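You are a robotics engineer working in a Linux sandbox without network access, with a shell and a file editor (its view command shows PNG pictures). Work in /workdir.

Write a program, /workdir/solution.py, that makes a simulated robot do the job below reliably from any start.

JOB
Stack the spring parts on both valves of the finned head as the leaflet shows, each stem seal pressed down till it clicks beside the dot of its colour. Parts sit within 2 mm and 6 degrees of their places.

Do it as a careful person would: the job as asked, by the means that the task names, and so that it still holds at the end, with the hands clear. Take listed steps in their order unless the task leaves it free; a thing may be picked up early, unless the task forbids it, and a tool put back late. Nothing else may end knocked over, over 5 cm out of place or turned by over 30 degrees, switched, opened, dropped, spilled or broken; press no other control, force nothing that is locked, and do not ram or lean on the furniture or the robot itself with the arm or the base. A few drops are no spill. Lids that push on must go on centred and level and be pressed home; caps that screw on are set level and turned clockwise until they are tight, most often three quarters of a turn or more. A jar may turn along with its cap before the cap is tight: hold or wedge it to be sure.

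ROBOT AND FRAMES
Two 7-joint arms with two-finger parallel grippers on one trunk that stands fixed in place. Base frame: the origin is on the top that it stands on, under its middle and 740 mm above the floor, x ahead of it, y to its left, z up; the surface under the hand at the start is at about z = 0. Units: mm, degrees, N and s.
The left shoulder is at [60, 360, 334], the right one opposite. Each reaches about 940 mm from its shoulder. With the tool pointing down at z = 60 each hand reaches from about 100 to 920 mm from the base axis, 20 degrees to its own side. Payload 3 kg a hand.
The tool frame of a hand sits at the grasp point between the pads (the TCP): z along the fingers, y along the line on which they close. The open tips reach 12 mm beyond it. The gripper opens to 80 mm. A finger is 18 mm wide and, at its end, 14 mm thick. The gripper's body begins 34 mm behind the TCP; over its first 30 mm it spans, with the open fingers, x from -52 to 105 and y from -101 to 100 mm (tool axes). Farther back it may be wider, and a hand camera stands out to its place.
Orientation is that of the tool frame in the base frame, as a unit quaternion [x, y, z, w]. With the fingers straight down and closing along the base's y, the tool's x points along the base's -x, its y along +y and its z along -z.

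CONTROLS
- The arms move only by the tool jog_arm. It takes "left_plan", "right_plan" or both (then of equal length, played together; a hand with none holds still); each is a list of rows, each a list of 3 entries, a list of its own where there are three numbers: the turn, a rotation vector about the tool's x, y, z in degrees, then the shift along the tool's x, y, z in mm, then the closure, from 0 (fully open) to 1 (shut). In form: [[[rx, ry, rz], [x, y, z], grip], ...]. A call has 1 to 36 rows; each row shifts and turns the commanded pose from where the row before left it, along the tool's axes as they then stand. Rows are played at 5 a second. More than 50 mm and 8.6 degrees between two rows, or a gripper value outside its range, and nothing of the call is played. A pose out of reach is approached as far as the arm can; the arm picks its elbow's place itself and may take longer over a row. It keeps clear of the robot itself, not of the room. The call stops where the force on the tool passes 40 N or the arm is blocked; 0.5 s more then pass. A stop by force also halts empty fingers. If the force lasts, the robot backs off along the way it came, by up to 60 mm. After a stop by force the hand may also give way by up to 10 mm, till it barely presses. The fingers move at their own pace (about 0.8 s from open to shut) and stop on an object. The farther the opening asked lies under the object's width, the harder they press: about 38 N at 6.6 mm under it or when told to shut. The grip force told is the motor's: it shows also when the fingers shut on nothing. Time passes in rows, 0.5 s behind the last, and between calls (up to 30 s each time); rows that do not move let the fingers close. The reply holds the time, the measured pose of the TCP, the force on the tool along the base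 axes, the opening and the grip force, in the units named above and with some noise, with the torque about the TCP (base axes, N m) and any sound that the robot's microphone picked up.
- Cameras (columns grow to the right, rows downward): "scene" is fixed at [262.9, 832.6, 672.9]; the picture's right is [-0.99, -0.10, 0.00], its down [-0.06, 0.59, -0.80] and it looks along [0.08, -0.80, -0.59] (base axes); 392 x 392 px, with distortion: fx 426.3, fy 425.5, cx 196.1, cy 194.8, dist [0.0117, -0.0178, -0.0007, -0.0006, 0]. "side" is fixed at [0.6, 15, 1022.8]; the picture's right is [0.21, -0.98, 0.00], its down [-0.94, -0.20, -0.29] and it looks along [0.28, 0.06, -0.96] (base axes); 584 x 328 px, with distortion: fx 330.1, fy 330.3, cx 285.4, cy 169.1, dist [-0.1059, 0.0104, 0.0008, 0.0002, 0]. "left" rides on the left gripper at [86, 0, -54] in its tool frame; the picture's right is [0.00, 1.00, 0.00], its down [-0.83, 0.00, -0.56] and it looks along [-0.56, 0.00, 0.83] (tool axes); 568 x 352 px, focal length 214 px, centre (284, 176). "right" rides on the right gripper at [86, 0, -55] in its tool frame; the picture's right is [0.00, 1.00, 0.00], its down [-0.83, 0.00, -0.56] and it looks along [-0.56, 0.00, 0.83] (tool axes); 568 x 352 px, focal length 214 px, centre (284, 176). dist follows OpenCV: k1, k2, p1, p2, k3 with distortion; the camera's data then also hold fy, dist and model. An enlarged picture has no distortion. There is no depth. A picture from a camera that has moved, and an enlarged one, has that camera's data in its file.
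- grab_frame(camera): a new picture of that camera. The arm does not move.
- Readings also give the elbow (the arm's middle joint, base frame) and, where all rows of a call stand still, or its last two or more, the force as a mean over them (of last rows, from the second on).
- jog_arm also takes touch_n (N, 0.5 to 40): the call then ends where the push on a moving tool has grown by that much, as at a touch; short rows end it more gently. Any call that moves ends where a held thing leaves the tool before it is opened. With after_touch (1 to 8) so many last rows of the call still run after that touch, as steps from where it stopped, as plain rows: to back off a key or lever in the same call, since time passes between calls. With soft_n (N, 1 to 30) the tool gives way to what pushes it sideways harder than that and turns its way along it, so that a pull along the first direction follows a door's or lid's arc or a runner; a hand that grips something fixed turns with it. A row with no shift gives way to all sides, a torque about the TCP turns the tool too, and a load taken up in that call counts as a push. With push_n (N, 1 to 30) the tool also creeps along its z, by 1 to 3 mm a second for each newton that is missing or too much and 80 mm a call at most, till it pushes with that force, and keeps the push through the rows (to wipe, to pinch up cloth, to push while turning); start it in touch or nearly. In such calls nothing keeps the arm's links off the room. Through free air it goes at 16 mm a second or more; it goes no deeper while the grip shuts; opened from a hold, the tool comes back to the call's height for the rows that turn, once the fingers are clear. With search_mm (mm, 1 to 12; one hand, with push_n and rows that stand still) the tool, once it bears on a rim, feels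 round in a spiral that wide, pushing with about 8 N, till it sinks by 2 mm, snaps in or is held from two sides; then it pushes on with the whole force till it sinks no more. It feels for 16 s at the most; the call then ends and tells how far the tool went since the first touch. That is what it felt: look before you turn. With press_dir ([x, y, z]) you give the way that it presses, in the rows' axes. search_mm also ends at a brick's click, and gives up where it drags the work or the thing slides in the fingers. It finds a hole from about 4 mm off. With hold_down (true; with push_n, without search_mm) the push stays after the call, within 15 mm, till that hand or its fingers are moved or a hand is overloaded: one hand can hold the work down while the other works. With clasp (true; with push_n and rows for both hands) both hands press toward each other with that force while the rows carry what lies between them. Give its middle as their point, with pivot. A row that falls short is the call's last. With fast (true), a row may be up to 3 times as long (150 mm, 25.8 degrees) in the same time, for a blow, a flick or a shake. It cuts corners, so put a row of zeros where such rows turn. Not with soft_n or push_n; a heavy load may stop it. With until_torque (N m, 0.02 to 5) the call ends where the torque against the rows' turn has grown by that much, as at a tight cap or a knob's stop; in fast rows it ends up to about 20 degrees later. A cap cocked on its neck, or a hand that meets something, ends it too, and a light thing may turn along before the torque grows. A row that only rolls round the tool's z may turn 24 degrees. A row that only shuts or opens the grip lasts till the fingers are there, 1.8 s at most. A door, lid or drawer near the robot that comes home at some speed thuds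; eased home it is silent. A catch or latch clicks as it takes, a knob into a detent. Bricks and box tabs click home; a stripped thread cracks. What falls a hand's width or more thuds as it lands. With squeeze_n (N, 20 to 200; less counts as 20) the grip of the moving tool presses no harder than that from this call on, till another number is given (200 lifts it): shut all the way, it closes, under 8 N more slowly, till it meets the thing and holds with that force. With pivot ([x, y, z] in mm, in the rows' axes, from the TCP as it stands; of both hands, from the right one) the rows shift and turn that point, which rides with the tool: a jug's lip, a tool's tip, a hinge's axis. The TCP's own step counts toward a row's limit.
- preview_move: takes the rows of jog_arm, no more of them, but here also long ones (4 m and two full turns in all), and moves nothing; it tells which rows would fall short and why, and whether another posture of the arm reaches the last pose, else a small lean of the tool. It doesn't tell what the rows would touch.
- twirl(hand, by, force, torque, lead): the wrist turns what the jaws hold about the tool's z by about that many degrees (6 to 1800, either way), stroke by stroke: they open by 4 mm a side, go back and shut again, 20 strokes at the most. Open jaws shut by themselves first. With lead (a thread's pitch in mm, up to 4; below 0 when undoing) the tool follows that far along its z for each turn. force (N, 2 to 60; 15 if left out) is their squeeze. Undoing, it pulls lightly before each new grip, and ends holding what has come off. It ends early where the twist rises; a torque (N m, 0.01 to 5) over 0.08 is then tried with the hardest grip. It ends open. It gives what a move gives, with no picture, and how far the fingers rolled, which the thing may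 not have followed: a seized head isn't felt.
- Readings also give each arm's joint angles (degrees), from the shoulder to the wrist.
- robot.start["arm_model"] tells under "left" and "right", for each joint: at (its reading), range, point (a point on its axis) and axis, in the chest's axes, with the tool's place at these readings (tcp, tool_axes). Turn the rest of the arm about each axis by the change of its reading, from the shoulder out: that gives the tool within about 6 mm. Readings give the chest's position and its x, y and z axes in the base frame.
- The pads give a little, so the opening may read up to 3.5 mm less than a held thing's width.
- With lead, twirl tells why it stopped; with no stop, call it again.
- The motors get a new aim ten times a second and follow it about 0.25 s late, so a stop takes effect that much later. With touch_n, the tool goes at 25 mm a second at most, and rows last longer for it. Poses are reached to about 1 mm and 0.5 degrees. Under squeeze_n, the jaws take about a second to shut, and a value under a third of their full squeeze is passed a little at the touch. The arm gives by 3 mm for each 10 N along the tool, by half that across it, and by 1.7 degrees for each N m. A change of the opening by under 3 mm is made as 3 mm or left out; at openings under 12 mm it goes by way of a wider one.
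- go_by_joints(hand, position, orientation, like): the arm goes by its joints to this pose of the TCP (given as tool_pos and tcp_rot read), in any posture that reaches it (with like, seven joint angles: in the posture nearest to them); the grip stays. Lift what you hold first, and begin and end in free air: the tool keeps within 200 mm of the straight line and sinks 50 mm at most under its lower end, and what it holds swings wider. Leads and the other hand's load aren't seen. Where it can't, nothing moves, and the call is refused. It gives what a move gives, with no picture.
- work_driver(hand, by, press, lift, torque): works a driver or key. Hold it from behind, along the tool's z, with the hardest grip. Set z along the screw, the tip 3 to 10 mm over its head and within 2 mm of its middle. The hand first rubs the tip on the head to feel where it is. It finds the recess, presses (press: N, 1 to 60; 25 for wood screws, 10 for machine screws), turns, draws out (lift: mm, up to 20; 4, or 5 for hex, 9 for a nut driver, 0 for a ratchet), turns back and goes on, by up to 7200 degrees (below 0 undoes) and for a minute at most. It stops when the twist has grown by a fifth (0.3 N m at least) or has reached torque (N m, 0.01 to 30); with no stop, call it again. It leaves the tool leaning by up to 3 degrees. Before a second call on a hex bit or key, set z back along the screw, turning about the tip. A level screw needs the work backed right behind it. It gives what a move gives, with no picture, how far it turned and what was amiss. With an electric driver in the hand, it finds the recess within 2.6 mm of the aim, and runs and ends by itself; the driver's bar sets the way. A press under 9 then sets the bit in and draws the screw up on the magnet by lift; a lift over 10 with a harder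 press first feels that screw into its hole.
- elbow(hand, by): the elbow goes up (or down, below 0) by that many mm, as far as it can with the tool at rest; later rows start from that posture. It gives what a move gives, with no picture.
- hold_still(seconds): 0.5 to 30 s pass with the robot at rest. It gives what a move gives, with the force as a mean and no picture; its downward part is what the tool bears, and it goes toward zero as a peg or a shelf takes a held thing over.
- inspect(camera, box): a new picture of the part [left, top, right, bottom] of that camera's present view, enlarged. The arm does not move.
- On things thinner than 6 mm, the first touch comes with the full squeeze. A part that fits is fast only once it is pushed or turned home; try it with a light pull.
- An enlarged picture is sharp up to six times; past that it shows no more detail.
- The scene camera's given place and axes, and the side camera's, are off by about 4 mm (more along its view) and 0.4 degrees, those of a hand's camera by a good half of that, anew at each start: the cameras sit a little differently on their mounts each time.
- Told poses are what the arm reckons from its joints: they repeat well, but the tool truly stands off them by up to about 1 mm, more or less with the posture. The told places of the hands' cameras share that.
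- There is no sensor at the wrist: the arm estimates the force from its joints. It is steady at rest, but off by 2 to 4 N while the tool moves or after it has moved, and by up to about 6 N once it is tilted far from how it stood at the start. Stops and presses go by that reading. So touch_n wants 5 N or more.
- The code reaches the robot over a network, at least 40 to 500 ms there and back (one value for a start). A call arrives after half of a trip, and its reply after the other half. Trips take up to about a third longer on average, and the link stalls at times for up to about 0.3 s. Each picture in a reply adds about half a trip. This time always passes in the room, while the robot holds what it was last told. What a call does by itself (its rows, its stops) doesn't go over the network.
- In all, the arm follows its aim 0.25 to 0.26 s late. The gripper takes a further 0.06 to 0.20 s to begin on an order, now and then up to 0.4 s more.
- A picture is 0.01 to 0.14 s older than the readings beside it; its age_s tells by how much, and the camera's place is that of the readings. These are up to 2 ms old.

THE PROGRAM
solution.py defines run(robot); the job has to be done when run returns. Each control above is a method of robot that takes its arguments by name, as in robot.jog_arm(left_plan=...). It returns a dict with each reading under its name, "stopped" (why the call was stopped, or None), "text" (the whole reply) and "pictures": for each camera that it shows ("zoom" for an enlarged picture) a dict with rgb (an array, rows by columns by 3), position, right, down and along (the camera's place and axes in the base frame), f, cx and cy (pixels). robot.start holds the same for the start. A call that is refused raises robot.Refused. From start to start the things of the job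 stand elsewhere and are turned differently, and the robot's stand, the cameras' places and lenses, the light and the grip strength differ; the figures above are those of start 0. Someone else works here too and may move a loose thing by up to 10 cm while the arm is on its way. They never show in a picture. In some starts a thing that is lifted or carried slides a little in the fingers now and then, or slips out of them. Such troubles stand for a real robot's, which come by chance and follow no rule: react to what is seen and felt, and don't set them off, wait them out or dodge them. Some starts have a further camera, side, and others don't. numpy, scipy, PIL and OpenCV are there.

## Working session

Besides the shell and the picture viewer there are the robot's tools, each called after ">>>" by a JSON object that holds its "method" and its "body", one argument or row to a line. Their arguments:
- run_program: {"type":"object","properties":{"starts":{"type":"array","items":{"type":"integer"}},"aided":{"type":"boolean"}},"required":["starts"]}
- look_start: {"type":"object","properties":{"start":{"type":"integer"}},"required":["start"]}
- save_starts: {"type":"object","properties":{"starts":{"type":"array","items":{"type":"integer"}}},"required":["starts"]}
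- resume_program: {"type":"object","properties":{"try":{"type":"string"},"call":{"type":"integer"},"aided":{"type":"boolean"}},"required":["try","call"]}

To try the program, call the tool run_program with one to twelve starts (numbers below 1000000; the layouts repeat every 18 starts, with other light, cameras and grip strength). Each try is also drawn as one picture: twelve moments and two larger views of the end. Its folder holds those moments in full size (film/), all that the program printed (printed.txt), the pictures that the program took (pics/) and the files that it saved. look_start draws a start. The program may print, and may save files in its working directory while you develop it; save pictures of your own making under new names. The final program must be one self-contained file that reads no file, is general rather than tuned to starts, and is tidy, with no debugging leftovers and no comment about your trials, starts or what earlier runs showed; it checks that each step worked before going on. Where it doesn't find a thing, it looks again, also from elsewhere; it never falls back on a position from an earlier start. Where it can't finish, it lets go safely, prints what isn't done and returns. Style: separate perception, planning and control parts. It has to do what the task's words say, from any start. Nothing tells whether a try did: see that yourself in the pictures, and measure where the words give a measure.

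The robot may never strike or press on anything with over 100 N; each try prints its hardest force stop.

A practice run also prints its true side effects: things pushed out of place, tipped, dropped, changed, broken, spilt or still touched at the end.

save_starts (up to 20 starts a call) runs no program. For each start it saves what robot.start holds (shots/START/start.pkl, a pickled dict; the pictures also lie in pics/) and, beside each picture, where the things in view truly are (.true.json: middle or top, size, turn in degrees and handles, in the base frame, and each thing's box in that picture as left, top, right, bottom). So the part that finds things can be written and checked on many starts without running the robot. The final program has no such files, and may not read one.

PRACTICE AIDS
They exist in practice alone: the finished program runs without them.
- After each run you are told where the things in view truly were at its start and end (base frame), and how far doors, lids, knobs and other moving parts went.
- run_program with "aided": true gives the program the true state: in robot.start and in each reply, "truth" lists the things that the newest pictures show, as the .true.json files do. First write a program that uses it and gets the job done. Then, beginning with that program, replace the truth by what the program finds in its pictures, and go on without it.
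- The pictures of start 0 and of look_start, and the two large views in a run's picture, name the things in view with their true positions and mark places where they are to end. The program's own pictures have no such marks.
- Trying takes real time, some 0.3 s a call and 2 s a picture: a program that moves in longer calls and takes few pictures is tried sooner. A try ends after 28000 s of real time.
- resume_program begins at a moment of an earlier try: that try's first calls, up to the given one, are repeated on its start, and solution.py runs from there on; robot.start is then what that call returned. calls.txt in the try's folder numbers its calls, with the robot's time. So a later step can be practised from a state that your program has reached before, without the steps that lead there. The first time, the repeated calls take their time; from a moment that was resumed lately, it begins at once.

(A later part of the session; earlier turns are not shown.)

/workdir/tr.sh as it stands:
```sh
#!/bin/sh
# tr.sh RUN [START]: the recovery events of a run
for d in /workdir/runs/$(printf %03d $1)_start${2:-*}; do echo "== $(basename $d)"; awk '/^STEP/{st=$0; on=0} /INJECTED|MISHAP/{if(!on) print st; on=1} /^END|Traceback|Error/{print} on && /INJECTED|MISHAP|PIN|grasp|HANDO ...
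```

```bash
cd /workdir; cat src/c_fit.py
```

```text
# ======================================================================================
# Perception
# ======================================================================================

def sample(image, uv, how=cv2.INTER_LINEAR):
    uv = np.atleast_2d(uv).astype(np.float32)
    grid = uv if uv.ndim == 3 else uv[:, None]
    values = cv2.remap(image, grid[..., 0], grid[..., 1], how, borderMode=cv2.BORDER_REPLICATE)
    return values if uv.ndim == 3 else values[:, 0]


def told_camera(picture):
    axes = np.array([picture["right"], picture["down"], picture["along"]], float).T
    left, _, right = np.linalg.svd(axes)
    return Pose(picture["position"], left @ right)


class View:
    """A hand camera's picture, with the pose of the camera."""

    def __init__(self, picture, correction=Pose(), cast=(0, 0), screens=()):
        self.rgb = np.asarray(picture["rgb"], np.float32)
        self.cast = cast                        # the colour that white things have
        self.f = float(picture["f"])
        self.centre = vec(picture["cx"], picture["cy"]) - 0.5
        self.told = told_camera(picture)
        self.camera = self.told @ correction
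        self.screens = list(screens)            # (shape, pose) of things that hide others

    def project(self, points):
        q = (np.asarray(points, float) - self.camera.p) @ self.camera.R
        return self.centre + self.f * q[..., :2] / np.maximum(q[..., 2:], 1e-3)

    def rays(self, uv):
        xy = (np.asarray(uv, float) - self.centre) / self.f
        return np.concatenate([xy, np.ones_like(xy[..., :1])], -1) @ self.camera.R.T

    def on_level(self, uv, z):
        """Where the rays of these pixels meet the height z."""
        rays = self.rays(uv)
        return self.camera.p + rays * (z - self.camera.p[2]) / np.minimum(rays[..., 2:], -1e-3)

    def depth(self, points):
        return (points - self.camera.p) @ self.camera.axis

    def scale(self, point):
        """Pixels per mm at this point."""
        return self.f / max(self.depth(point), 1.0)

    def pull(self, points, directions):
        """How fast the points' pixels go along these picture directions as the points move."""
        slant = -np.sum(directions * (self.project(points) - self.centre), 1, keepdims=True)
        return np.hstack([self.f * directions, slant]) @ self.camera.R.T / self.depth(points)[:, None]

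    def shows(self, uv, margin=3):
        size = self.rgb.shape[1::-1]
        return np.all((uv > margin) & (uv < np.subtract(size, margin + 1)), axis=-1)

    @cached_property
    def smooth(self):
        return cv2.GaussianBlur(self.rgb, (0, 0), 0.7)

    @cached_property
    def edge_field(self):
        """Per pixel, the edge's normal as a doubled angle; its length nears 1 at clear edges."""
        gx, gy = (cv2.Sobel(self.smooth, cv2.CV_32F, *d, scale=1 / 8) for d in ((1, 0), (0, 1)))
        xx, yy, xy = (gx * gx).sum(2), (gy * gy).sum(2), (gx * gy).sum(2)
        size = np.sqrt(xx + yy) + 1e-3
        return np.dstack([xx - yy, 2 * xy]) / (size * (size + 8))[..., None]

    def blot_out(self, image, points):
        """Blank the image within the outline of these points."""
        outline = cv2.convexHull(self.project(points).astype(np.int32))
        cv2.polylines(cv2.fillConvexPoly(image, outline, 0), [outline], True, 0, 3)

    def heed_only(self, kind):
        """Take no notice of the edges that are far from anything of this kind's colour."""
        suits = cv2.GaussianBlur(self.likeness(kind), (0, 0), 1.5) > kind.least_tint - 0.12
        self.edge_field[cv2.dilate(suits.astype(np.uint8), np.ones((17, 17))) == 0] = 0

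    def likeness(self, kind):
        """Per pixel, how well its colour suits this kind."""
        return kind.tint(*self.colours.transpose(2, 0, 1))

    def detail(self):
        """Per pixel, how much there is of edges around it."""
        return cv2.GaussianBlur(np.linalg.norm(self.edge_field, axis=2), (0, 0), 1.0)

    def change(self, earlier, known):
        """Per pixel, how it differs from an earlier view from about here, but for the known parts and the fingers."""
        pixels = np.dstack(np.meshgrid(*(np.arange(size) for size in self.rgb.shape[1::-1])))
        gaps = self.colours - sample(earlier.colours, earlier.project(self.on_level(pixels, 20)))
        change = np.linalg.norm(cv2.GaussianBlur(gaps - np.median(gaps, (0, 1)), (0, 0), 0.8), axis=2)
        fingers = [pose @ corners for shape, pose in self.screens + earlier.screens for corners in np.split(shape.corners, 2)]
        for points in fingers + [part.points for part in known]:
            self.blot_out(change, points)
        return change

    @cached_property
    def colours(self):
        """Per pixel, the logarithms of red over green, of green over blue and of the lightness."""
        r, g, b = np.log(self.rgb + 12).transpose(2, 0, 1)
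        return np.dstack([r - g - self.cast[0], g - b - self.cast[1], g - np.log(140)]).astype(np.float32)


def colour_cast(view, tool, opening):
    """The colour of the white links behind the fingers."""
    patches = [(9, side * (opening / 2 + 18) + y, z - 18) for side, y, z in product((-1, 1), range(-2, 3), range(-2, 3))]
    return np.median(sample(view.colours, view.project(tool @ patches)), 0)[:2]


def hidden(points, eye, screens):
    """Which points lie behind one of the screens, a list of (shape, pose), for this eye."""
    covered = np.zeros(len(points), bool)
    for shape, pose in screens:
        into = pose.inv()
        start = into @ points
        ray = unit(into @ eye - start)
        nearest = -np.sum(start * ray, 1)
        half = np.sqrt(np.maximum(shape.extent ** 2 - np.sum(start ** 2, 1) + nearest ** 2, 0))
        near, far = np.maximum(nearest - half, 0.3), nearest + half
        ask = np.flatnonzero((half > 0) & (far > near) & ~covered)
        steps = near[ask, None] + (far - near)[ask, None] * np.linspace(0, 1, 40) ** 1.3
        covered[ask] = shape.inside(start[ask, None] + steps[..., None] * ray[ask, None]).any(1)
    return covered


def visible_edges(shape, pose, view):
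    """The model's edge points that the view should show, their pixels and their normals there."""
    points, tangents = shape.edges(pose.inv() @ view.camera.p, pose.R[2])
    points, tangents = pose @ points, tangents @ pose.R.T
    uv = view.project(points)
    keep = view.shows(uv) & ~hidden(points, view.camera.p, [(shape, pose)] + view.screens)
    along = unit(view.project(points + 0.1 * tangents) - uv)
    return points[keep], uv[keep], along[keep, ::-1] * (1, -1)


def snap(view, uv, normals, reach):
    """The signed distance to the best edge within reach along each normal, and its weight."""
    step, span = 0.25, 3
    s = np.arange(-reach - (span + 1) * step, reach + (span + 1.5) * step, step)
    profile = sample(view.smooth, uv[:, None] + s[None, :, None] * normals[:, None], cv2.INTER_CUBIC)
    slope = np.linalg.norm(profile[:, 2 * span:] - profile[:, :-2 * span], axis=2) / (2 * span * step)
    before, here, after = slope[:, :-2], slope[:, 1:-1], slope[:, 2:]
    s = s[span + 1:-span - 1]
    peaks = np.where((here >= before) & (here > after), here, 0)
    k, best = np.arange(len(uv)), (np.sqrt(peaks) / (1 + (s / reach) ** 2)).argmax(1)
    a, b, c = before[k, best], here[k, best], after[k, best]
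    offset = s[best] + step * np.clip(0.5 * (a - c) / np.minimum(a - 2 * b + c, -1e-6), -1, 1)
    return offset, peaks[k, best] ** 2 / (peaks[k, best] ** 2 + 6.0 ** 2)


def leeway(shift, turns, axes=np.eye(3)):
    """The covariance of a pose that may be off by these shifts and turns along the given axes."""
    both = np.kron(np.eye(2), axes)
    return both @ np.diag(np.square(np.concatenate([np.broadcast_to(shift, 3), np.broadcast_to(turns, 3)]))) @ both.T


def refine(shape, pose, views, guess, doubt):
    """Move the model till its edges lie on the pictures' edges.

    Doubt is the guess's leeway; the model may also spin about its own axis.
    """
    stiffness = np.linalg.inv(doubt + leeway(0, (0, 0, 15), guess.R))
    for reach in (3.5, 3, 2.5, 2, 1.5, 1.5):
        rows, gaps, trust = [np.zeros((0, 6))], [[]], [[]]
        for view in views:
            points, uv, normals = visible_edges(shape, pose, view)
            if len(points):
                offset, weight = snap(view, uv, normals, reach)
                pull = view.pull(points, normals)
                rows.append(np.hstack([pull, np.radians(np.cross(points - pose.p, pull))]))
                gaps.append(offset)
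                trust.append(weight)
        rows, gaps, trust = np.concatenate(rows), np.concatenate(gaps), np.concatenate(trust)
        drift = np.concatenate([pose.p - guess.p, rotvec(pose.R @ guess.R.T)])
        step = np.zeros(6)
        for _ in range(5):
            weight = 0.3 * trust / (1 + ((gaps - rows @ step) / (0.5 * reach)) ** 2) ** 2
            step = np.linalg.solve(rows.T * weight @ rows + stiffness, rows.T * weight @ gaps - stiffness @ drift)
        pose = pose.shifted(step[:3]).turned(step[3:])
    return pose


def support(shape, pose, view):
    """For each of the model's visible edge points, from 0 to 1: how clearly the picture has it, too."""
    _, uv, normals = visible_edges(shape, pose, view)
    if len(uv) < 25:
        return np.zeros(25)
    slack = max(1.0, 0.2 * view.scale(pose.p))
    offset, weight = snap(view, uv, normals, 1.5 * slack)
    field = sample(view.edge_field, uv + offset[:, None] * normals)
    aligned = np.sum(unit(field) * doubled(normals), 1)
    return weight * np.clip(aligned, 0, 1) ** 2 * np.exp(-(offset / slack) ** 2 / 2)


def agreement(shape, pose, *views):
    return float(np.mean([support(shape, pose, view).mean() for view in views]))


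def doubled(normals):
    return np.stack([normals[:, 0] ** 2 - normals[:, 1] ** 2, 2 * normals[:, 0] * normals[:, 1]], 1)


@dataclass
class Fit:
    pose: Pose
    score: float


def best_of(fits, count):
    return sorted(fits, key=lambda fit: -fit.score)[:count]


def slide(shape, guesses, view, reach, doubt, sharpness=2.5):
    """For each guess, the best fit within reach mm in the picture, blurred to that many pixels per mm."""
    scale = view.scale(guesses[0].p)
    shrink = min(1.0, sharpness / scale)
    margin = int(reach * scale * shrink) + 1
    field = cv2.resize(view.edge_field, None, fx=shrink, fy=shrink, interpolation=cv2.INTER_AREA)
    field = np.pad(cv2.GaussianBlur(field, (0, 0), 0.7), [(margin, margin + 2)] * 2 + [(0, 0)])
    fits = []
    for guess in guesses:
        _, uv, normals = visible_edges(shape, guess, view)
        if len(uv) < 25:
            fits.append(Fit(guess, 0.0))
            continue
        cells = np.rint((uv + 0.5) * shrink - 0.5).astype(int)
        (left, top), (right, bottom) = cells.min(0), cells.max(0) + 1
        pattern = np.zeros((bottom - top, right - left, 2), np.float32)
        np.add.at(pattern, (cells[:, 1] - top, cells[:, 0] - left), doubled(normals) / len(uv))
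        scores = cv2.matchTemplate(field[top:bottom + 2 * margin, left:right + 2 * margin], pattern, cv2.TM_CCORR)
        _, score, _, best = cv2.minMaxLoc(scores)
        pull, spread = view.pull(np.tile(guess.p, (2, 1)), np.eye(2)), doubt[:3, :3]
        shift = spread @ pull.T @ np.linalg.solve(pull @ spread @ pull.T, (vec(*best) - margin) / shrink)
        fits.append(Fit(guess.shifted(shift), score))
    return fits


def locate(shape, guesses, view, reach, doubt, tries=4):
    """The best fit of the model near any of the guesses."""
    rough = sorted(zip(slide(shape, guesses, view, reach, doubt), guesses), key=lambda pair: -pair[0].score)
    poses = [refine(shape, fit.pose, [view], guess, doubt) for fit, guess in rough[:tries]]
    return best_of([Fit(pose, agreement(shape, pose, view)) for pose in poses], 1)[0]


def triangulate(shape, guesses, views, reach, sharpness):
    """For each guess, the fit where its matches in two views meet."""
    eyes = np.array([view.camera.p for view in views])
    fits = []
    for pair in zip(*[slide(shape, guesses, view, reach, leeway(1, 1), sharpness) for view in views]):
        rays = unit(np.array([fit.pose.p for fit in pair]) - eyes)
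        lengths = np.linalg.lstsq(rays.T * (1, -1), eyes[1] - eyes[0], rcond=None)[0]
        ends = eyes + rays * lengths[:, None]
        score = np.mean([fit.score for fit in pair]) / (1 + (norm(ends[1] - ends[0]) * sharpness / 6) ** 2)
        fits.append(Fit(Pose(ends.mean(0), pair[0].pose.R), score))
    return fits


def attitudes(shape):
    """Orientations all round, close enough together that one of them looks like the thing."""
    return [turn(Z * direction) @ turn(Y * tilt) @ turn(Z * spin)
            for tilt in range(0, 91 if shape.reversible else 181, 15)
            for direction in np.linspace(0, 360, 1 + int(24 * np.sin(np.radians(tilt))), endpoint=False)
            for spin in shape.spins[::6]]


def pin_down(shape, spot, views, room_at):
    """The best fit, in two views, of a part that lies near the spot in any attitude, where there is room for it."""
    fits = triangulate(shape, [Pose(spot, R) for R in attitudes(shape)], views, 18, 1.3)
    for fit in fits:
        fit.score *= room_at(fit.pose.p) > 0.5 * min(shape.radius, shape.height / 2)
    for count, angle, reach, sharpness in ((14, 7, 3, 1.8), (6, 4, 2, 2.5), (4, 2, 2, 2.5)):
        turns = [turn(vec(x, y, 0) * angle) for x, y in product((0, -1, 1), repeat=2)]
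        fits = [best_of(triangulate(shape, [Pose(fit.pose.p, fit.pose.R @ R) for R in turns], views, reach, sharpness), 1)[0]
                for fit in best_of(fits, count)]
    starts = [fit for rough in best_of(fits, 3)
              for fit in best_of(triangulate(shape, spun(shape, rough.pose), views, 6, 2.5), 2)]
    pose = max((refine(shape, fit.pose, views, fit.pose, leeway(2, 6)) for fit in starts),
               key=lambda pose: agreement(shape, pose, *views))
    pose = pose if shape.reversible else right_side_up(shape, pose, views)
    return Fit(pose, agreement(shape, pose, *views))


def right_side_up(shape, pose, views):
    """The pose, or the pose turned over. A plain face fits either side, so it counts which explains more."""
    over = pose.flipped().shifted(pose.axis * shape.wall.sum())
    return max(pose, refine(shape, over, views, over, leeway(2, 6)),
               key=lambda pose: sum(np.sum(support(shape, pose, view) - 0.3) for view in views))


def spun(shape, pose):
    """The pose, turned about its own axis in all the ways in which the shape looks different."""
    return [pose.turned(pose.axis * spin) for spin in shape.spins]


def tint_of(kind, pose, view):
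    """How well the colour on the model's visible faces suits the kind."""
    points = pose @ kind.shape.skin(pose.inv() @ view.camera.p)
    uv = view.project(points)
    keep = view.shows(uv) & ~hidden(points, view.camera.p, [(kind.shape, pose)] + view.screens)
    return float(np.percentile(kind.tint(*sample(view.colours, uv[keep]).T), 60)) if keep.any() else -np.inf


def recognised(kind, fit, views, least):
    """The fit's pose, or None if its edges or its colour don't suit a part of this kind."""
    tint = max(tint_of(kind, fit.pose, view) for view in views)
    return fit.pose if fit.score > least * kind.clarity and tint > kind.least_tint else None


def settled(shape, pose):
    """The pose, but right end up if both ends are alike, and level if it is nearly so."""
    if shape.reversible and pose.lean > 90:
        pose = pose.flipped()
    level = Z * np.sign(pose.axis[2])
    return Pose(pose.p, swing(pose.axis, level) @ pose.R) if angle_between(pose.axis, level) < 5 else pose


class Map:
    """A view laid out on a level plane, in cells of CELL mm."""

    CELL = 2.0
    XS, YS = np.arange(60, 600, CELL), np.arange(-520, 520, CELL)

    def __init__(self, view, z):
        x, y = np.meshgrid(self.XS, self.YS, indexing="ij")
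        self.view, self.points = view, np.dstack([x, y, np.full_like(x, z)])
        self.uv = view.project(self.points)
        self.seen = view.shows(self.uv)

    def spots(self, cue, radius, leaflet, count):
        """The places, in front of the leaflet, where the cue, an image, is stronger than all around them."""
        blurred = cv2.GaussianBlur(np.maximum(sample(cue, self.uv), 0), (0, 0), 0.45 * radius / self.CELL)
        reach = int((1.6 * radius + 6) / self.CELL)
        ring = cv2.circle(np.zeros((2 * reach + 1,) * 2, np.uint8), (reach, reach), reach, 1)
        contrast = blurred - cv2.dilate(blurred, ring)
        peaks = (contrast == cv2.dilate(contrast, np.ones_like(ring))) & (contrast > 0.015) & self.seen
        peaks &= ~on_leaflet(self.view, self.points, leaflet)
        order = np.argsort(-contrast[peaks])[:count]
        return self.points[peaks][order], contrast[peaks][order]


def on_leaflet(view, points, leaflet):
    """Which points are in line with the leaflet's drawings, which look like the parts."""
    eye, rays = leaflet.inv() @ view.camera.p, (points - view.camera.p) @ leaflet.R
    normal = np.cross(LEAFLET_TOP, Y)
    hits = eye - rays * ((eye @ normal) / np.minimum(rays @ normal, -1e-6))[..., None]
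    return (hits[..., 2] > 14) & (np.abs(hits[..., 1]) < LEAFLET_WIDTH / 2 + 8) & (rays @ normal < 0)


def on_head(view, points, head):
    """Which points are in line with the head."""
    levels = [head.inv() @ view.on_level(view.project(points), z) for z in (points[:, 2:], DECK_Z - 8)]
    return np.any([np.all(np.abs(q[:, :2]) < (68, 53), 1) for q in levels], 0)


def likely_spots(view, cue, kind, head, leaflet, known):
    """Where the cue hints at a part of this kind, on the table or on the head, other than the known parts."""
    spots, _ = Map(view, kind.stock_z).spots(cue, kind.shape.radius, leaflet, 16)
    spots = spots[~hidden(spots, view.camera.p, view.screens)]
    raised = view.on_level(view.project(spots), DECK_Z + kind.shape.height / 2)
    spots = np.where(on_head(view, spots, head)[:, None], raised, spots)
    return [spot for spot in spots if all(
        norm(np.cross(part.pose.p - spot, unit(spot - view.camera.p))) > 0.9 * part.kind.shape.extent for part in known)]


def leaflet_scores(view, table, frame, feet, margin):
    """For each place of the leaflet's foot: is the table's colour before it and beside it, and none on it?"""
    def share(ups, alongs):
        points = np.array([max(up, 0) * unit(LEAFLET_TOP) + min(up, 0) * X + along * Y for up in ups for along in alongs])
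        uv = view.project(feet[:, None] + points @ frame.T)
        seen = view.shows(uv)
        cols, rows = np.rint(uv * seen[..., None]).astype(int).transpose(2, 0, 1)
        return np.where(seen, table[rows, cols], 0.5).mean(1)

    half = LEAFLET_WIDTH / 2
    across = np.linspace(margin - half, half - margin, 21)
    ends = share([margin, 20], [-half - margin, half + margin])
    return share([-margin], across) + ends - 2 * share([margin, 40, 80], across) - share([20, 40], across[::20])


def find_leaflet(view):
    """The pose of the leaflet's front foot, or None."""
    plan = Map(view, 0.0)
    warmth = view.colours[..., 0] + view.colours[..., 1]
    table = np.clip(4 * warmth / np.median(sample(warmth, plan.uv)[plan.seen]) - 2, 0, 1)
    feet, angles = plan.points[::4, ::8].reshape(-1, 3), np.arange(-45, 46, 3)
    for margin in (12, 6, 3):
        scores = np.array([leaflet_scores(view, table, turn(Z * angle), feet, margin) for angle in angles])
        row, col = np.unravel_index(scores.argmax(), scores.shape)
        steps = np.linspace(-1, 1, 9) * margin
        best = Fit(Pose(feet[col], turn(Z * angles[row])), scores[row, col])
        feet, angles = best.pose.p + grid(steps, steps, [0]), angles[row] + steps / 4
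    return best.pose if best.score > 1.5 else None


def head_guesses(view, leaflet):
    """Poses of the head from pairs of a red and a green spot that lie as far apart as its dots."""
    plan = Map(view, DECK_Z)
    spots = [zip(*plan.spots(view.likeness(SEALS[colour]), 5.3, leaflet, 12)) for colour in ("red", "green")]
    pairs = []
    for (red, a), (green, b) in product(*spots):
        misfit = abs(norm(red - green) - norm(DOTS["red"] - DOTS["green"]))
        if misfit < 6:
            frame = turn(Z * bearing(red - green))
            middle = (red + green) / 2 - frame @ (DOTS["red"] + DOTS["green"]) / 2
            pairs.append((min(a, b) / (1 + (misfit / 4) ** 2), Pose(middle, frame)))
    return [pose for _, pose in sorted(pairs, key=lambda pair: -pair[0])]


def fit_head(view, guess, reach, height_doubt):
    guesses = [guess.turned(Z * angle) for angle in np.arange(-0.6 * reach, 0.6 * reach + 0.1, 1.5)]
    fit = locate(HEAD, guesses, view, reach, leeway((20, 20, height_doubt), 0.01), tries=2)
    return fit.pose if fit.score > 0.45 else None


def tray_guesses(tray, parts):
    """Poses of the tray that have parts on pegs of their kinds; first those that have the most."""
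    seats = [(part.pose.p * (1, 1, 0), slot) for part in parts for slot, kinds in tray.slots
             if part.kind in kinds and part.pose.lean < 5]
    guesses = []
    for (a, slot_a), (b, slot_b) in combinations(seats, 2):
        if norm(a - b) > 40 and abs(norm(a - b) - norm(slot_a - slot_b)) < 3:
            frame = turn(Z * (bearing(b - a) - bearing(slot_b - slot_a)))
            guesses.append(Pose((a + b - frame @ (slot_a + slot_b)) / 2, frame))
    return sorted(guesses, key=lambda pose: sum(min(norm(pose @ slot - place), 5) for place, slot in seats))


def calibrate(sightings):
    """Where a hand's camera truly sits, from sightings (view, head) of the head standing still.

    Gives the correction to the told camera pose, and how far in mm the sightings still disagree.
    """
    dots = np.array(list(DOTS.values()))
    seen = [(view, view.project(head @ dots), view.scale(head.p)) for view, head in sightings]

    def misfits(x):
        correction, head = Pose(x[:3], turn(x[3:6])), Pose((x[6], x[7], DECK_Z), turn(Z * x[8]))
        gaps = []
        for view, uv, scale in seen:
            q = (view.told @ correction).inv() @ (head @ dots)
            gaps.append((view.centre + view.f * q[:, :2] / q[:, 2:] - uv).ravel() / scale)
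        return np.concatenate(gaps)

    head = sightings[-1][1]
    start = vec(0, 0, 0, 0, 0, 0, head.p[0], head.p[1], bearing(head.R[:, 0]))
    x = least_squares(lambda x: np.concatenate([misfits(x) / 0.12, x[:3] / 2.5, x[3:6] / 0.25]), start).x
    return Pose(x[:3], turn(x[3:6])), float(np.sqrt(np.mean(misfits(x) ** 2)))
```

```bash
cd /workdir; cat src/z_dev.py; cat calls.py; cat pic.py; cat ed.py; cat x.sh
```

```text
# ---------------- development wrapper (not part of the final program) ----------------
import pickle as _pk, traceback as _tb, time as _tm
np.set_printoptions(suppress=True,precision=2,linewidth=200)
_T=[]
def _p(*a): _T.append(' '.join(str(x) for x in a))
class _Log:
    def __init__(s,robot):
        s.robot=robot; s.start=robot.start; s.Refused=robot.Refused; s.items=[]; s.tag=''; s.npic=0; s.prev=0; s.bad=0
    def __getattr__(s,n):
        f=getattr(s.robot,n)
        def g(**k):
            r=f(**k)
            d={a:b for a,b in r.items() if a!='pictures'}
            d['pics']={c:{a:b for a,b in p.items() if a!='rgb'} for c,p in r['pictures'].items()}
            s.items.append((n,k,d,s.tag))
            if n=='preview_move': s.prev+=1; s.bad+='every row is in reach' not in r['text']
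            elif s.prev: 
                if s.bad: _p('    previews',s.prev,'failed',s.bad)
                s.prev=s.bad=0
            if n=='jog_arm':
                h='left' if 'left_plan' in k else 'right'
                o={a:b for a,b in k.items() if not a.endswith('plan') and a!='press_dir'}
                if r['stopped'] or 'push_n' in o or r.get('heard') or o.get('touch_n')==14:
                    _p('    #%d'%len(s.items),h,o,r[h+'_tool_pos'],'F',r[h+'_contact_force'],'w',r[h+'_grip_width'],r[h+'_gripper_force'],r.get('heard') or '',(r['stopped'] or '').split('): ')[-1][:60])
            return r
        return g
_LOG=[None]
def _n(): return '#%d'%len(_LOG[0].items)
def _wrap(cls,name,before=None,after=None):
    f=getattr(cls,name)
    def g(*a,**k):
        if before: before(*a,**k)
        r=f(*a,**k)
        if after: after(r,*a,**k)
        return r
    setattr(cls,name,g)
_recognised=recognised
_FITS=[]
def recognised(kind,f,views,least):
    r=_recognised(kind,f,views,least); view=views[-1]
    _FITS.append((len(_LOG[0].items),kind.name,f.pose.p,f.pose.R,view.camera.p,view.camera.R))
    _p('  ',_n(),'fit' if len(views)==1 else 'PIN',kind.name,'OK' if r else 'no','s %.2f t %.2f'%(f.score,max(tint_of(kind,f.pose,v) for v in views)),f.pose.p,'lean %.1f'%f.pose.lean,'px %.1f'%view.scale(f.pose.p))
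    return r
_locate=locate; _last=[None]
def locate(*a,**k):
    f=_last[0]=_locate(*a,**k)
    if isinstance(a[0],Tray): _p('  ',_n(),'tray s %.2f'%f.score,f.pose.p,'%.1f'%bearing(f.pose.R[:,0]),'d',f.pose.p-a[1][0].p)
    return f
_fit_head=fit_head
def fit_head(view,guess,*a,**k):
    r=_fit_head(view,guess,*a,**k); f=_last[0]
    _FITS.append((len(_LOG[0].items),'head',f.pose.p,f.pose.R,view.camera.p,view.camera.R))
    _p('  ',_n(),'head','OK' if r else 'no','s %.2f'%f.score,f.pose.p,'%.2f'%bearing(f.pose.R[:,0]),'px %.1f'%view.scale(f.pose.p))
    return r
_calibrate=calibrate
def calibrate(s):
    c,m=_calibrate(s); _p('   calibration',c.p,rotvec(c.R),'%.2f'%m); return c,m
def _init(s,*a): Exception.__init__(s,*a); _p('!! MISHAP',_n(),*a)
Mishap.__init__=_init
_wrap(Job,'do_step',lambda s,k,c:_p('STEP',k.name,c,_n(),'t',[i[2]['time'] for i in _LOG[0].items if 'time' in i[2]][-1:]))
_wrap(Lookout,'survey',lambda s,a,w:_p(' survey',a.name,_n()))
_wrap(Lookout,'examine',lambda s,a,k,sp:_p(' examine',k.name,sp,_n()))
def _h(h): return 'inhand %s slant %.0f bite %.1f'%(h.pose.p,slant(h),bite(h))+' ASKEW'*bool(is_askew(h))
_wrap(Job,'approach',None,lambda r,s,k:_p(' grasp',_n(),s.arm.name,r[1].tool.p,'yaw %.0f'%yaw_of(r[1].tool,s.arm.side),'tilt %.0f'%(180-r[1].tool.lean),'open %.0f'%(r[1].opening-2*k.shape.radius),_h(r[1].held)))
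_wrap(Job,'hand_over',lambda s:_p(' HANDOVER',_n(),_h(s.arm.held)),lambda r,s:_p(' handed',_n(),_h(s.arm.held)))
_wrap(Job,'set_down',lambda s:_p(' SETDOWN',_n(),_h(s.arm.held)),lambda r,s:_p(' set',_n(),s.arm.pose.p,'tilt %.0f'%(180-s.arm.pose.lean)))
_wrap(Arm,'grip',None,lambda r,s,*k:_p('    shut',_n(),s.width,s.squeeze))
_wrap(Job,'carry',None,lambda r,s,*k:_p(' carry yaw',r,'w',s.arm.width,'inhand',s.arm.held.pose.p))
_wrap(Lookout,'track_held',None,lambda r,s,a:_p('   ',_n(),'held s %.2f'%_last[0].score,(a.pose.inv()@_last[0].pose).p,'tilt',rotvec(swing(-Z,(a.pose.inv()@_last[0].pose).axis))[:2],'kept',a.held.pose.p))
_INJECT=__INJECT__; _WHICH='__WHICH__'; STEPS=STEPS[__STEPS__]
_rng=[None]
_follow=Arm.follow; _carry=Job.carry; _incarry=[False]
def _carry2(s,c):
    _incarry[0]=True
    try: return _carry(s,c)
    finally: _incarry[0]=False
Job.carry=_carry2
def _follow2(arm,way):
    rng=_rng[0]
    if _incarry[0] and arm.held and any(w in arm.held.kind.name for w in _WHICH.split(',')) and rng.random()<_INJECT*0.3**_drops.get(_step[0],0):
        _drops[_step[0]]=_drops.get(_step[0],0)+1
        poses=path(arm.aim,way,arm.side,25)[:36]
        k=int(rng.integers(1,5)) if rng.random()<.6 else int(rng.integers(1,max(len(poses),2)))
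        k=min(k,len(poses)-1)
        pl=arm.plan(poses[:k+4]); rows=list(pl.values())[0]; arm.opening=2*arm.held.kind.shape.radius+12
        for r in rows[k:]: r[2]=1-arm.opening/80
        arm.read(arm.robot.jog_arm(**pl)); arm.aim=arm.pose; _p(' INJECTED DROP',_n(),k,len(poses),poses[k].p)
        arm.play([arm.aim])
    _follow(arm,way)
Arm.follow=_follow2
_drops={}; _step=[None]
_wrap(Job,'do_step',lambda s,k,c:_step.__setitem__(0,(k.name,c)))
_run=run
def run(robot):
    _LOG[0]=L=_Log(robot); t0=_tm.time(); _rng[0]=np.random.default_rng(int(robot.start['pictures']['right']['rgb'].sum())%100000)
    try: _run(L)
    except Exception: _p(_tb.format_exc()); print('CRASH',_tb.format_exc()[-600:])
    finally:
        _p('END real %.0f s cpu %.0f s'%(_tm.time()-t0,_tm.process_time()),_n())
        open('trace.txt','w').write('\n'.join(_T)+'\n'); _pk.dump(L.items,open('log.pkl','wb')); _pk.dump(_FITS,open('fits.pkl','wb'))
import sys,pickle,glob,numpy as np
d=glob.glob(f'/workdir/runs/{int(sys.argv[1]):03d}_start{sys.argv[2]}')[0]
it=pickle.load(open(d+'/log.pkl','rb'))
for i in range(int(sys.argv[3]),min(len(it),int(sys.argv[4]))+1):
    n,k,r,_=it[i-1]
    h='left' if 'left_plan' in k else 'right' if 'right_plan' in k else (sys.argv[5] if len(sys.argv)>5 else 'right')
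    o={a:(b if not a.endswith('plan') else '%d rows sum %s g%.2f'%(len(b),np.round(np.sum([x[1] for x in b],0),1),b[-1][2])) for a,b in k.items() if a not in('box','press_dir')}
    if n=='preview_move': print(i,n,o,r['text'][:260].replace('\n',' '))
    else: print(i,n,o,r.get('time'),r.get(h+'_tool_pos'),'F',r.get(h+'_contact_force'),'w',r.get(h+'_grip_width'),r.get(h+'_gripper_force'),r.get('stopped'),r.get('heard') or '')
# pic.py run start out cols k call1 call2 ... : montage of the pictures taken by those calls
import sys,glob,os,pickle,mont
def files(run,start):
    d=glob.glob(f'/workdir/runs/{int(run):03d}_start{start}')[0]
    it=pickle.load(open(d+'/log.pkl','rb'))
    fs=[f for f in sorted(glob.glob(d+'/pics/*.png'),key=lambda f:int(os.path.basename(f).split('_')[0])) if not os.path.basename(f).startswith('000')]
    m={};i=0
    for n,(name,k,r,_) in enumerate(it,1):
        for c in r['pics']: m[n]=fs[i]; i+=1
    return m
if __name__=='__main__':
    m=files(sys.argv[1],sys.argv[2])
    mont.mont([m[int(c)] for c in sys.argv[6:]],sys.argv[3],int(sys.argv[4]),float(sys.argv[5]))
def sub(f,a,b):
    s=open(f).read(); assert s.count(a)==1,(f,a,s.count(a)); open(f,'w').write(s.replace(a,b))
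def cut(f,start,end,new):
    s=open(f).read(); a=s.index(start); b=s.index(end,a+1) if end else len(s); open(f,'w').write(s[:a]+new+s[b:])
a,b,c,d,e,f,z=['/workdir/src/'+n for n in 'a_geometry.py b_models.py c_fit.py d_plan.py e_arm.py f_job.py z_dev.py'.split()]
#!/bin/sh
# x.sh FILE: solution.py = library + an experiment's run()
cd /workdir; cat src/[a-y]_*.py "$1" > solution.py
```

```bash
cd /workdir; ./tr.sh 31 3 | head -60; python calls.py 31 3 188 194; python calls.py 31 3 211 217
```

```text
== 031_start3
STEP seat red #3 t [3.9]
 INJECTED DROP #87 1 12 [332.7 58.6 112.72]
!! MISHAP #89 the seat slipped out of the fingers
 #106 PIN seat OK s 0.82 t 0.30 [335.83 53.2 16.21] lean 32.3 px 4.7
 grasp #110 right [336.59 52.47 23.43] yaw 121 tilt 8 open 12 inhand [0. 0. 7.3] slant 24 bite 2.5
 shut #117 29.6 37.3
 SETDOWN #118 inhand [ 0.23 -0. 9.65] slant 24 bite 2.0
 #141 PIN seat OK s 0.67 t 0.30 [296.64 140.03 7.97] lean 0.4 px 4.6
 grasp #145 right [275.25 55.89 23.5 ] yaw 75 tilt 0 open 12 inhand [0. 0. 8.] slant 0 bite 2.5
 shut #151 29.1 36.4
 #157 held s 0.77 [ 0.95 -0.1 8.24] tilt [ 3.25 -0.55] kept [ 0.95 -0.1 8.24]
 INJECTED DROP #159 6 10 [ 349.31 -104.34 131.32]
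!! MISHAP #161 the seat slipped out of the fingers
 #186 PIN seat OK s 0.82 t 0.30 [ 348.91 -105.29 60.69] lean 0.3 px 4.7
STEP seat green #186 t [281.9]
!! MISHAP #192 the right hand met something
 #209 PIN seat OK s 0.77 t 0.24 [296.41 139.26 8.02] lean 0.2 px 4.7
 grasp #213 right [296.41 139.26 16.02] yaw 45 tilt 0 open 12 inhand [0. 0. 8.] slant 0 bite 2.5
!! MISHAP #215 the right hand met something
 #232 PIN seat OK s 0.74 t 0.23 [296.18 139.58 7.4 ] lean 0.5 px 4.6
 grasp #236 right [296.18 139.58 15.4 ] yaw 105 tilt 0 open 12 inhand [0. 0. 8.] slant 0 bite 2.5
!! MISHAP #238 the right hand met something
 #255 PIN seat OK s 0.74 t 0.22 [296.3 140.68 7.21] lean 0.3 px 4.6
 grasp #259 right [296.3 140.68 15.21] yaw 15 tilt 0 open 12 inhand [0. 0. 8.] slant 0 bite 2.5
!! MISHAP #261 the right hand met something
 #278 PIN seat OK s 0.70 t 0.22 [296.31 140.5 7.55] lean 0.2 px 4.7
 grasp #282 right [296.31 140.5 15.55] yaw 135 tilt 0 open 12 inhand [0. 0. 8.] slant 0 bite 2.5
!! MISHAP #284 the right hand met something
 #301 PIN seat OK s 0.68 t 0.22 [296.21 140.43 7.55] lean 0.1 px 4.7
 grasp #305 right [296.21 140.43 15.55] yaw -15 tilt 0 open 12 inhand [0. 0. 8.] slant 0 bite 2.5
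!! MISHAP #307 the right hand met something
 #324 PIN seat OK s 0.76 t 0.22 [296.2 140.53 7.15] lean 0.6 px 4.6
 grasp #328 right [296.2 140.53 15.15] yaw 75 tilt 0 open 12 inhand [0. 0. 8.] slant 0 bite 2.5
!! MISHAP #330 the right hand met something
 #347 PIN seat OK s 0.69 t 0.22 [296.28 140.52 7.51] lean 0.1 px 4.7
 grasp #351 right [296.28 140.52 15.51] yaw 45 tilt 0 open 12 inhand [0. 0. 8.] slant 0 bite 2.5
!! MISHAP #353 the right hand met something
 #370 PIN seat OK s 0.61 t 0.23 [296.09 140.84 7.53] lean 0.1 px 4.6
 grasp #374 right [296.09 140.84 15.53] yaw 105 tilt 0 open 12 inhand [0. 0. 8.] slant 0 bite 2.5
!! MISHAP #376 the right hand met something
 #393 PIN seat OK s 0.75 t 0.22 [296.24 140.49 7.76] lean 0.2 px 4.6
 grasp #397 right [296.24 140.49 15.76] yaw 15 tilt 0 open 12 inhand [0. 0. 8.] slant 0 bite 2.5
!! MISHAP #399 the right hand met something
 #416 PIN seat OK s 0.72 t 0.23 [296.37 140.58 7.15] lean 0.4 px 4.6
 grasp #420 right [296.37 140.58 15.15] yaw 135 tilt 0 open 12 inhand [0. 0. 8.] slant 0 bite 2.5
!! MISHAP #422 the right hand met something
 #439 PIN seat OK s 0.76 t 0.23 [296.42 140.64 7.52] lean 0.3 px 4.7
 grasp #443 right [296.42 140.64 15.52] yaw -15 tilt 0 open 12 inhand [0. 0. 8.] slant 0 bite 2.5
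!! MISHAP #445 the right hand met something
!! MISHAP #445 the seat can't be brought home
END real 673 s cpu 110 s #449
188 jog_arm {'right_plan': '6 rows sum [-179.   170.4   20.4] g0.46'} 290.0 [298.0, 139.2, 130.4] F [-0.6, -0.8, 0.4] w 42.9 0.0 None 
189 jog_arm {'right_plan': '2 rows sum [ 0.   0.  68.9] g0.46', 'touch_n': 9} 294.3 [297.5, 140.6, 62.1] F [-0.7, 0.1, 0.9] w 42.9 0.1 None 
190 hold_still {'seconds': 0.6} 295.7 [297.4, 140.6, 62.0] F [-0.8, 0.1, 0.9] w 42.9 0.1 None 
191 inspect {'camera': 'right'} None None F None w None None None 
192 jog_arm {'right_plan': '2 rows sum [ 1.5  0.8 43.1] g0.46', 'touch_n': 8} 298.6 [296.4, 139.2, 32.7] F [0.3, -0.6, 2.4] w 42.9 0.0 stopped in row 2 (right hand): the force on the tool changed by as much as was asked; the commanded pose now lies on the row's line, as far along as the tool got 
193 jog_arm {'right_plan': '2 rows sum [  0.3   0.2 -55. ] g0.46'} 299.8 [296.1, 139.4, 87.0] F [-0.2, 0.0, -0.1] w 42.9 0.1 None 
194 preview_move {'right_plan': '5 rows sum [ 117.4  -73.4 -269.8] g0.46'} every row is in reach
211 jog_arm {'right_plan': '1 rows sum [ 0.3 -0.5  5.5] g0.46'} 330.3 [297.1, 139.2, 129.2] F [-0.5, 0.7, 1.4] w 42.9 0.0 None 
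212 jog_arm {'right_plan': '2 rows sum [ 0.   0.  68.7] g0.46', 'touch_n': 9} 333.8 [297.1, 138.5, 61.0] F [-0.7, 0.6, 1.1] w 42.9 0.1 None 
213 hold_still {'seconds': 0.6} 335.1 [296.9, 138.6, 61.1] F [-0.7, 0.6, 1.1] w 42.9 0.0 None 
214 inspect {'camera': 'right'} None None F None w None None None 
215 jog_arm {'right_plan': '2 rows sum [-0.2  1.  42.2] g0.46', 'touch_n': 8} 338.0 [296.4, 140.0, 32.8] F [0.3, -0.5, 1.2] w 42.9 0.0 stopped in row 2 (right hand): the force on the tool changed by as much as was asked; the commanded pose now lies on the row's line, as far along as the tool got 
216 jog_arm {'right_plan': '2 rows sum [ -0.   -0.2 -55. ] g0.46'} 339.2 [295.7, 139.6, 87.4] F [-0.5, 0.5, -0.5] w 42.9 0.0 None 
217 preview_move {'right_plan': '5 rows sum [  89.3 -111.7 -269.9] g0.46'} every row is in reach
```

```bash
cd /workdir; ./tr.sh 31 8 | head -50; python calls.py 31 8 117 124; python calls.py 31 8 141 147; python calls.py 31 10 110 117; python calls.py 31 10 134 140
```

```text
== 031_start8
STEP seat red #3 t [4.2]
 INJECTED DROP #87 11 14 [268.38 47.48 129.72]
!! MISHAP #89 the seat slipped out of the fingers
 #114 PIN seat OK s 0.75 t 0.30 [265.14 128.42 11.97] lean 16.9 px 4.6
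 grasp #118 right [265.11 131.14 20.23] yaw 119 tilt 18 open 12 inhand [0. 0. 8.69] slant 1 bite 2.5
!! MISHAP #122 the right hand met something
 #139 PIN seat OK s 0.77 t 0.30 [265.09 128.48 12.25] lean 17.0 px 4.8
 grasp #143 right [265.2 130.94 19.86] yaw 61 tilt 18 open 12 inhand [0. 0. 8.] slant 1 bite 2.5
!! MISHAP #145 the right hand met something
 #162 PIN seat OK s 0.76 t 0.28 [265.05 128.34 12.5 ] lean 17.2 px 4.8
 grasp #166 right [264.95 131.39 22.74] yaw 211 tilt 17 open 12 inhand [ 0. 0. 10.68] slant 1 bite 1.2
!! MISHAP #170 the right hand met something
 #188 PIN seat OK s 0.74 t 0.30 [264.98 128.47 12.16] lean 16.9 px 4.8
 grasp #192 right [265.1 131.45 22.07] yaw 149 tilt 17 open 6 inhand [ 0. 0. 10.35] slant 0 bite 1.5
!! MISHAP #194 the right hand met something
 #211 PIN seat OK s 0.75 t 0.30 [265.07 128.28 12.41] lean 17.3 px 4.8
 grasp #215 right [265.11 131.51 19.67] yaw 90 tilt 24 open 12 inhand [0. 0. 7.94] slant 7 bite 2.5
!! MISHAP #219 the right hand met something
 #237 PIN seat OK s 0.71 t 0.30 [265.09 128.32 11.57] lean 16.4 px 4.7
 grasp #241 right [265.09 131.33 21.8 ] yaw 180 tilt 16 open 6 inhand [ 0. 0. 10.66] slant 1 bite 1.2
!! MISHAP #243 the right hand met something
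 #260 PIN seat OK s 0.67 t 0.30 [265.18 128.11 12.05] lean 15.9 px 4.8
 grasp #264 right [265.09 130.69 19.99] yaw 119 tilt 18 open 12 inhand [0. 0. 8.36] slant 2 bite 2.5
!! MISHAP #268 the right hand met something
 #286 PIN seat OK s 0.74 t 0.30 [265.07 128.25 11.95] lean 16.9 px 4.8
 grasp #290 right [265.2 130.78 19.8 ] yaw 61 tilt 18 open 12 inhand [0. 0. 8.25] slant 1 bite 2.5
!! MISHAP #292 the right hand met something
 #309 PIN seat OK s 0.75 t 0.30 [265.2 128.22 11.75] lean 16.9 px 4.8
 grasp #313 right [265.12 131.37 22.55] yaw 211 tilt 16 open 12 inhand [ 0. 0. 11.25] slant 1 bite 0.8
!! MISHAP #317 the right hand met something
 #334 PIN seat OK s 0.68 t 0.30 [265.01 128.19 11.76] lean 16.2 px 4.8
 grasp #338 right [265.08 131.14 21.83] yaw 149 tilt 16 open 6 inhand [ 0. 0. 10.5] slant 0 bite 1.5
!! MISHAP #340 the right hand met something
 #357 PIN seat OK s 0.65 t 0.30 [264.99 128.34 11.56] lean 15.9 px 4.8
 grasp #361 right [265.1 131.57 18.79] yaw 90 tilt 24 open 12 inhand [0. 0. 7.92] slant 8 bite 2.5
!! MISHAP #363 the right hand met something
!! MISHAP #363 the seat can't be brought home
END real 598 s cpu 132 s #367
117 jog_arm {'right_plan': '2 rows sum [-19.9 -10.7  68.7] g0.46', 'touch_n': 9} 161.8 [264.4, 135.6, 64.1] F [0.4, -1.6, 1.5] w 43.0 0.0 None 
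118 hold_still {'seconds': 0.6} 163.0 [264.4, 135.6, 64.3] F [0.3, -1.5, 1.6] w 43.0 0.0 None 
119 inspect {'camera': 'right'} None None F None w None None None 
120 jog_arm {'right_plan': '2 rows sum [-8.3 -4.6 39.9] g0.46', 'touch_n': 8} 165.6 [265.3, 132.7, 24.5] F [0.5, -2.3, 3.8] w 43.0 0.2 None 
121 hold_still {'seconds': 0.6} 166.8 [265.2, 132.7, 24.5] F [1.1, -2.3, 3.7] w 43.3 0.4 None 
122 jog_arm {'right_plan': '7 rows sum [-0.1  0.5  4.2] g0.46', 'touch_n': 8} 168.9 [265.0, 132.7, 24.3] F [-1.2, -0.4, 2.8] w 43.0 0.1 stopped in row 7 (right hand): the force on the tool changed by as much as was asked; the commanded pose now lies on the row's line, as far along as the tool got 
123 jog_arm {'right_plan': '2 rows sum [ 15.    7.9 -52.3] g0.46'} 169.9 [265.4, 132.5, 79.5] F [1.4, -2.3, 0.1] w 43.0 0.0 None 
124 preview_move {'right_plan': '7 rows sum [ 158.8  -39.2 -250.1] g0.46'} every row is in reach
141 jog_arm {'right_plan': '7 rows sum [-6.7  1.  -2.8] g0.46'} 203.1 [265.4, 135.1, 136.8] F [0.1, -2.2, 1.2] w 43.0 0.0 None 
142 jog_arm {'right_plan': '2 rows sum [-19.9   9.9  68.8] g0.46', 'touch_n': 9} 206.6 [265.5, 135.1, 63.9] F [0.3, -2.2, 2.6] w 43.0 0.0 None 
143 hold_still {'seconds': 0.6} 207.8 [265.4, 135.1, 64.1] F [0.4, -2.2, 2.6] w 43.0 0.1 None 
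144 inspect {'camera': 'right'} None None F None w None None None 
145 jog_arm {'right_plan': '2 rows sum [-8.4  4.3 40. ] g0.46', 'touch_n': 8} 210.6 [265.4, 134.2, 29.5] F [0.3, -0.7, 2.3] w 42.8 0.0 stopped in row 2 (right hand): the force on the tool changed by as much as was asked; the commanded pose now lies on the row's line, as far along as the tool got 
146 jog_arm {'right_plan': '2 rows sum [ 15.1  -7.2 -52.4] g0.46'} 211.7 [264.9, 133.3, 84.4] F [-0.8, -1.1, 0.4] w 43.0 0.1 None 
147 preview_move {'right_plan': '5 rows sum [ 121.9 -139.1 -243.3] g0.46'} every row is in reach
110 jog_arm {'right_plan': '2 rows sum [ 0.  -2.2 63. ] g0.46', 'touch_n': 9} 158.2 [284.1, 145.6, 67.6] F [-0.9, -1.2, 1.1] w 43.0 0.1 None 
111 hold_still {'seconds': 0.6} 159.5 [284.0, 145.6, 67.8] F [-0.8, -1.3, 1.2] w 43.0 0.0 None 
112 inspect {'camera': 'right'} None None F None w None None None 
113 jog_arm {'right_plan': '2 rows sum [ 0.2 -0.3 41.9] g0.46', 'touch_n': 8} 162.3 [282.0, 145.3, 26.1] F [-0.3, -0.8, 1.2] w 42.8 0.0 None 
114 hold_still {'seconds': 0.6} 163.7 [282.2, 145.1, 26.1] F [-0.4, -0.7, 1.3] w 42.8 0.0 None 
115 jog_arm {'right_plan': '6 rows sum [ 0.3 -0.9  3.1] g0.46', 'touch_n': 8} 165.9 [282.7, 145.2, 26.0] F [-0.5, -1.8, 1.8] w 42.8 0.0 stopped in row 6 (right hand): the force on the tool changed by as much as was asked; the commanded pose now lies on the row's line, as far along as the tool got 
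116 jog_arm {'right_plan': '2 rows sum [  0.    1.9 -55. ] g0.46'} 167.0 [282.6, 144.6, 80.3] F [0.6, -0.7, -0.9] w 43.0 0.1 None 
117 preview_move {'right_plan': '6 rows sum [ 127.7  -42.  -276.9] g0.46'} every row is in reach
134 jog_arm {'right_plan': '8 rows sum [-1.2  4.9 -3.2] g0.46'} 200.1 [277.9, 144.7, 137.0] F [-0.3, -2.0, -0.9] w 43.0 0.1 None 
135 jog_arm {'right_plan': '2 rows sum [-8.8 14.3 69. ] g0.46', 'touch_n': 9} 203.7 [278.1, 144.6, 66.1] F [0.1, -2.2, 0.7] w 43.0 0.0 None 
136 hold_still {'seconds': 0.6} 205.0 [277.8, 144.6, 66.1] F [0.2, -2.1, 0.7] w 43.0 0.1 None 
137 inspect {'camera': 'right'} None None F None w None None None 
138 jog_arm {'right_plan': '2 rows sum [-3.8  5.9 40.2] g0.46', 'touch_n': 8} 208.2 [279.6, 145.6, 31.3] F [-0.2, -2.2, 2.0] w 43.0 0.0 stopped in row 2 (right hand): the force on the tool changed by as much as was asked; the commanded pose now lies on the row's line, as far along as the tool got 
139 jog_arm {'right_plan': '2 rows sum [  6.7 -10.9 -53.5] g0.46'} 209.3 [279.1, 144.7, 84.8] F [2.5, -2.0, -1.3] w 43.0 0.0 None 
140 preview_move {'right_plan': '8 rows sum [ 128.6  -63.2 -271.8] g0.46'} every row is in reach
```

```bash
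cd /workdir; grep -n -E "tray|survey|SETDOWN| set |fit spring seat|fit .*OK" runs/031_start3/trace.txt | head -60; python calls.py 31 3 116 128
```

```text
2: survey left #6
10: survey right #38
18: survey right #66
20:   #72 fit spring seat OK s 0.85 t 0.30 [275.25  55.89  15.54] lean 0.2 px 3.1
21:   #73 fit spring seat OK s 0.85 t 0.24 [331.2   58.65  15.53] lean 0.3 px 3.0
22:   #74 tray s 0.20 [305.65   3.29   0.  ] -87.2 d [-0.28  0.95  0.  ]
24:   #79 fit spring seat OK s 0.83 t 0.21 [332.28  58.29  15.65] lean 0.2 px 7.5
29: survey right #93
34:   #111 fit spring seat OK s 0.83 t 0.20 [335.59  52.92  16.32] lean 32.4 px 7.5
36: SETDOWN #118 inhand [ 0.23 -0.    9.65] slant 24 bite 2.0
38: set #124 [300.2 140.2  20.2] tilt 24
39: survey right #128
44:   #146 fit spring seat OK s 0.78 t 0.30 [276.34  56.61  15.66] lean 0.2 px 7.5
51: survey right #165
59:   #191 fit spring seat OK s 0.79 t 0.30 [296.35 139.39   7.88] lean 0.1 px 7.5
62: survey right #196
67:   #214 fit spring seat OK s 0.86 t 0.18 [296.33 139.5    7.91] lean 0.0 px 7.5
70: survey right #219
75:   #237 fit spring seat OK s 0.73 t 0.18 [296.1  139.42   7.56] lean 0.2 px 7.5
78: survey right #242
83:   #260 fit spring seat OK s 0.86 t 0.17 [296.4  140.63   7.34] lean 0.1 px 7.5
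86: survey right #265
91:   #283 fit spring seat OK s 0.84 t 0.30 [296.39 140.2    7.66] lean 0.2 px 7.5
94: survey right #288
99:   #306 fit spring seat OK s 0.86 t 0.17 [296.48 140.49   7.4 ] lean 0.2 px 7.5
102: survey right #311
107:   #329 fit spring seat OK s 0.78 t 0.30 [295.97 140.43   7.29] lean 0.3 px 7.5
110: survey right #334
115:   #352 fit spring seat OK s 0.85 t 0.17 [296.27 140.56   7.44] lean 0.0 px 7.5
118: survey right #357
123:   #375 fit spring seat OK s 0.71 t 0.17 [296.19 140.39   7.6 ] lean 0.2 px 7.5
126: survey right #380
131:   #398 fit spring seat OK s 0.88 t 0.18 [296.32 140.56   7.6 ] lean 0.2 px 7.5
134: survey right #403
139:   #421 fit spring seat OK s 0.82 t 0.30 [296.54 140.51   7.41] lean 0.3 px 7.5
142: survey right #426
147:   #444 fit spring seat OK s 0.86 t 0.17 [296.52 140.77   7.46] lean 0.1 px 7.5
116 jog_arm {'right_plan': '2 rows sum [0. 0. 0.] g1.00'} 166.6 [336.5, 52.1, 25.9] F [-0.2, -1.3, 1.8] w 29.6 36.8 None 
117 hold_still {'seconds': 0.6} 168.0 [336.5, 52.1, 25.9] F [-0.2, -1.2, 1.8] w 29.6 37.3 None 
118 jog_arm {'right_plan': '3 rows sum [ -7.7   2.1 -54.4] g1.00'} 169.4 [336.2, 52.1, 80.1] F [-0.4, -0.7, -0.8] w 29.6 37.5 None 
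119 preview_move {'right_plan': '10 rows sum [-118.3   53.7   68.9] g1.00'} every row is in reach
120 jog_arm {'right_plan': '21 rows sum [-60.7  60.  -44.5] g1.00'} 174.8 [299.8, 139.8, 139.3] F [-0.2, -1.2, 0.5] w 29.6 37.0 None 
121 jog_arm {'right_plan': '4 rows sum [-40.8   0.   90.7] g1.00', 'touch_n': 9} 179.5 [299.1, 140.0, 40.1] F [0.4, 0.9, -0.7] w 29.6 36.9 None 
122 hold_still {'seconds': 0.6} 180.9 [299.1, 139.9, 40.2] F [0.4, 0.9, -0.7] w 29.6 36.6 None 
123 jog_arm {'right_plan': '2 rows sum [-11.5   0.   23.2] g1.00', 'touch_n': 7} 182.9 [300.2, 140.2, 20.1] F [1.2, 0.6, 1.5] w 29.6 36.9 stopped in row 2 (right hand): the force on the tool changed by as much as was asked; the commanded pose now lies on the row's line, as far along as the tool got 
124 jog_arm {'right_plan': '2 rows sum [0. 0. 0.] g0.51'} 184.3 [300.2, 140.2, 20.2] F [0.6, 0.9, 0.7] w 38.6 0.0 None 
125 jog_arm {'right_plan': '2 rows sum [ 22.5  -0.1 -50.2] g0.51'} 185.6 [300.1, 139.5, 75.0] F [-0.5, -0.7, -0.1] w 38.6 0.1 None 
126 preview_move {'right_plan': '5 rows sum [ 111.7 -140.7 -261.8] g0.51'} every row is in reach
127 jog_arm {'right_plan': '8 rows sum [ 110.2 -140.6 -262.4] g0.51'} 188.4 [289.9, -1.4, 360.8] F [-0.5, -0.5, -1.1] w 38.6 0.0 None 
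128 hold_still {'seconds': 0.6} 189.8 [290.0, -0.9, 360.4] F [-0.6, -0.4, -1.2] w 38.6 0.0 None 
```

```bash
cd /workdir; python pic.py 31 3 v/a.png 2 1.3 191 214 209 208; ls runs/031_start3/film | head -20
```

```text
00_0s.png
01_28s.png
02_65s.png
03_86s.png
04_125s.png
05_169s.png
06_242s.png
07_306s.png
08_426s.png
09_526s.png
10_691s.png
11_746s.pngTraceback (most recent call last):
  File "/workdir/pic.py", line 13, in <module>
    mont.mont([m[int(c)] for c in sys.argv[6:]],sys.argv[3],int(sys.argv[4]),float(sys.argv[5]))
               ~^^^^^^^^
KeyError: 208
```

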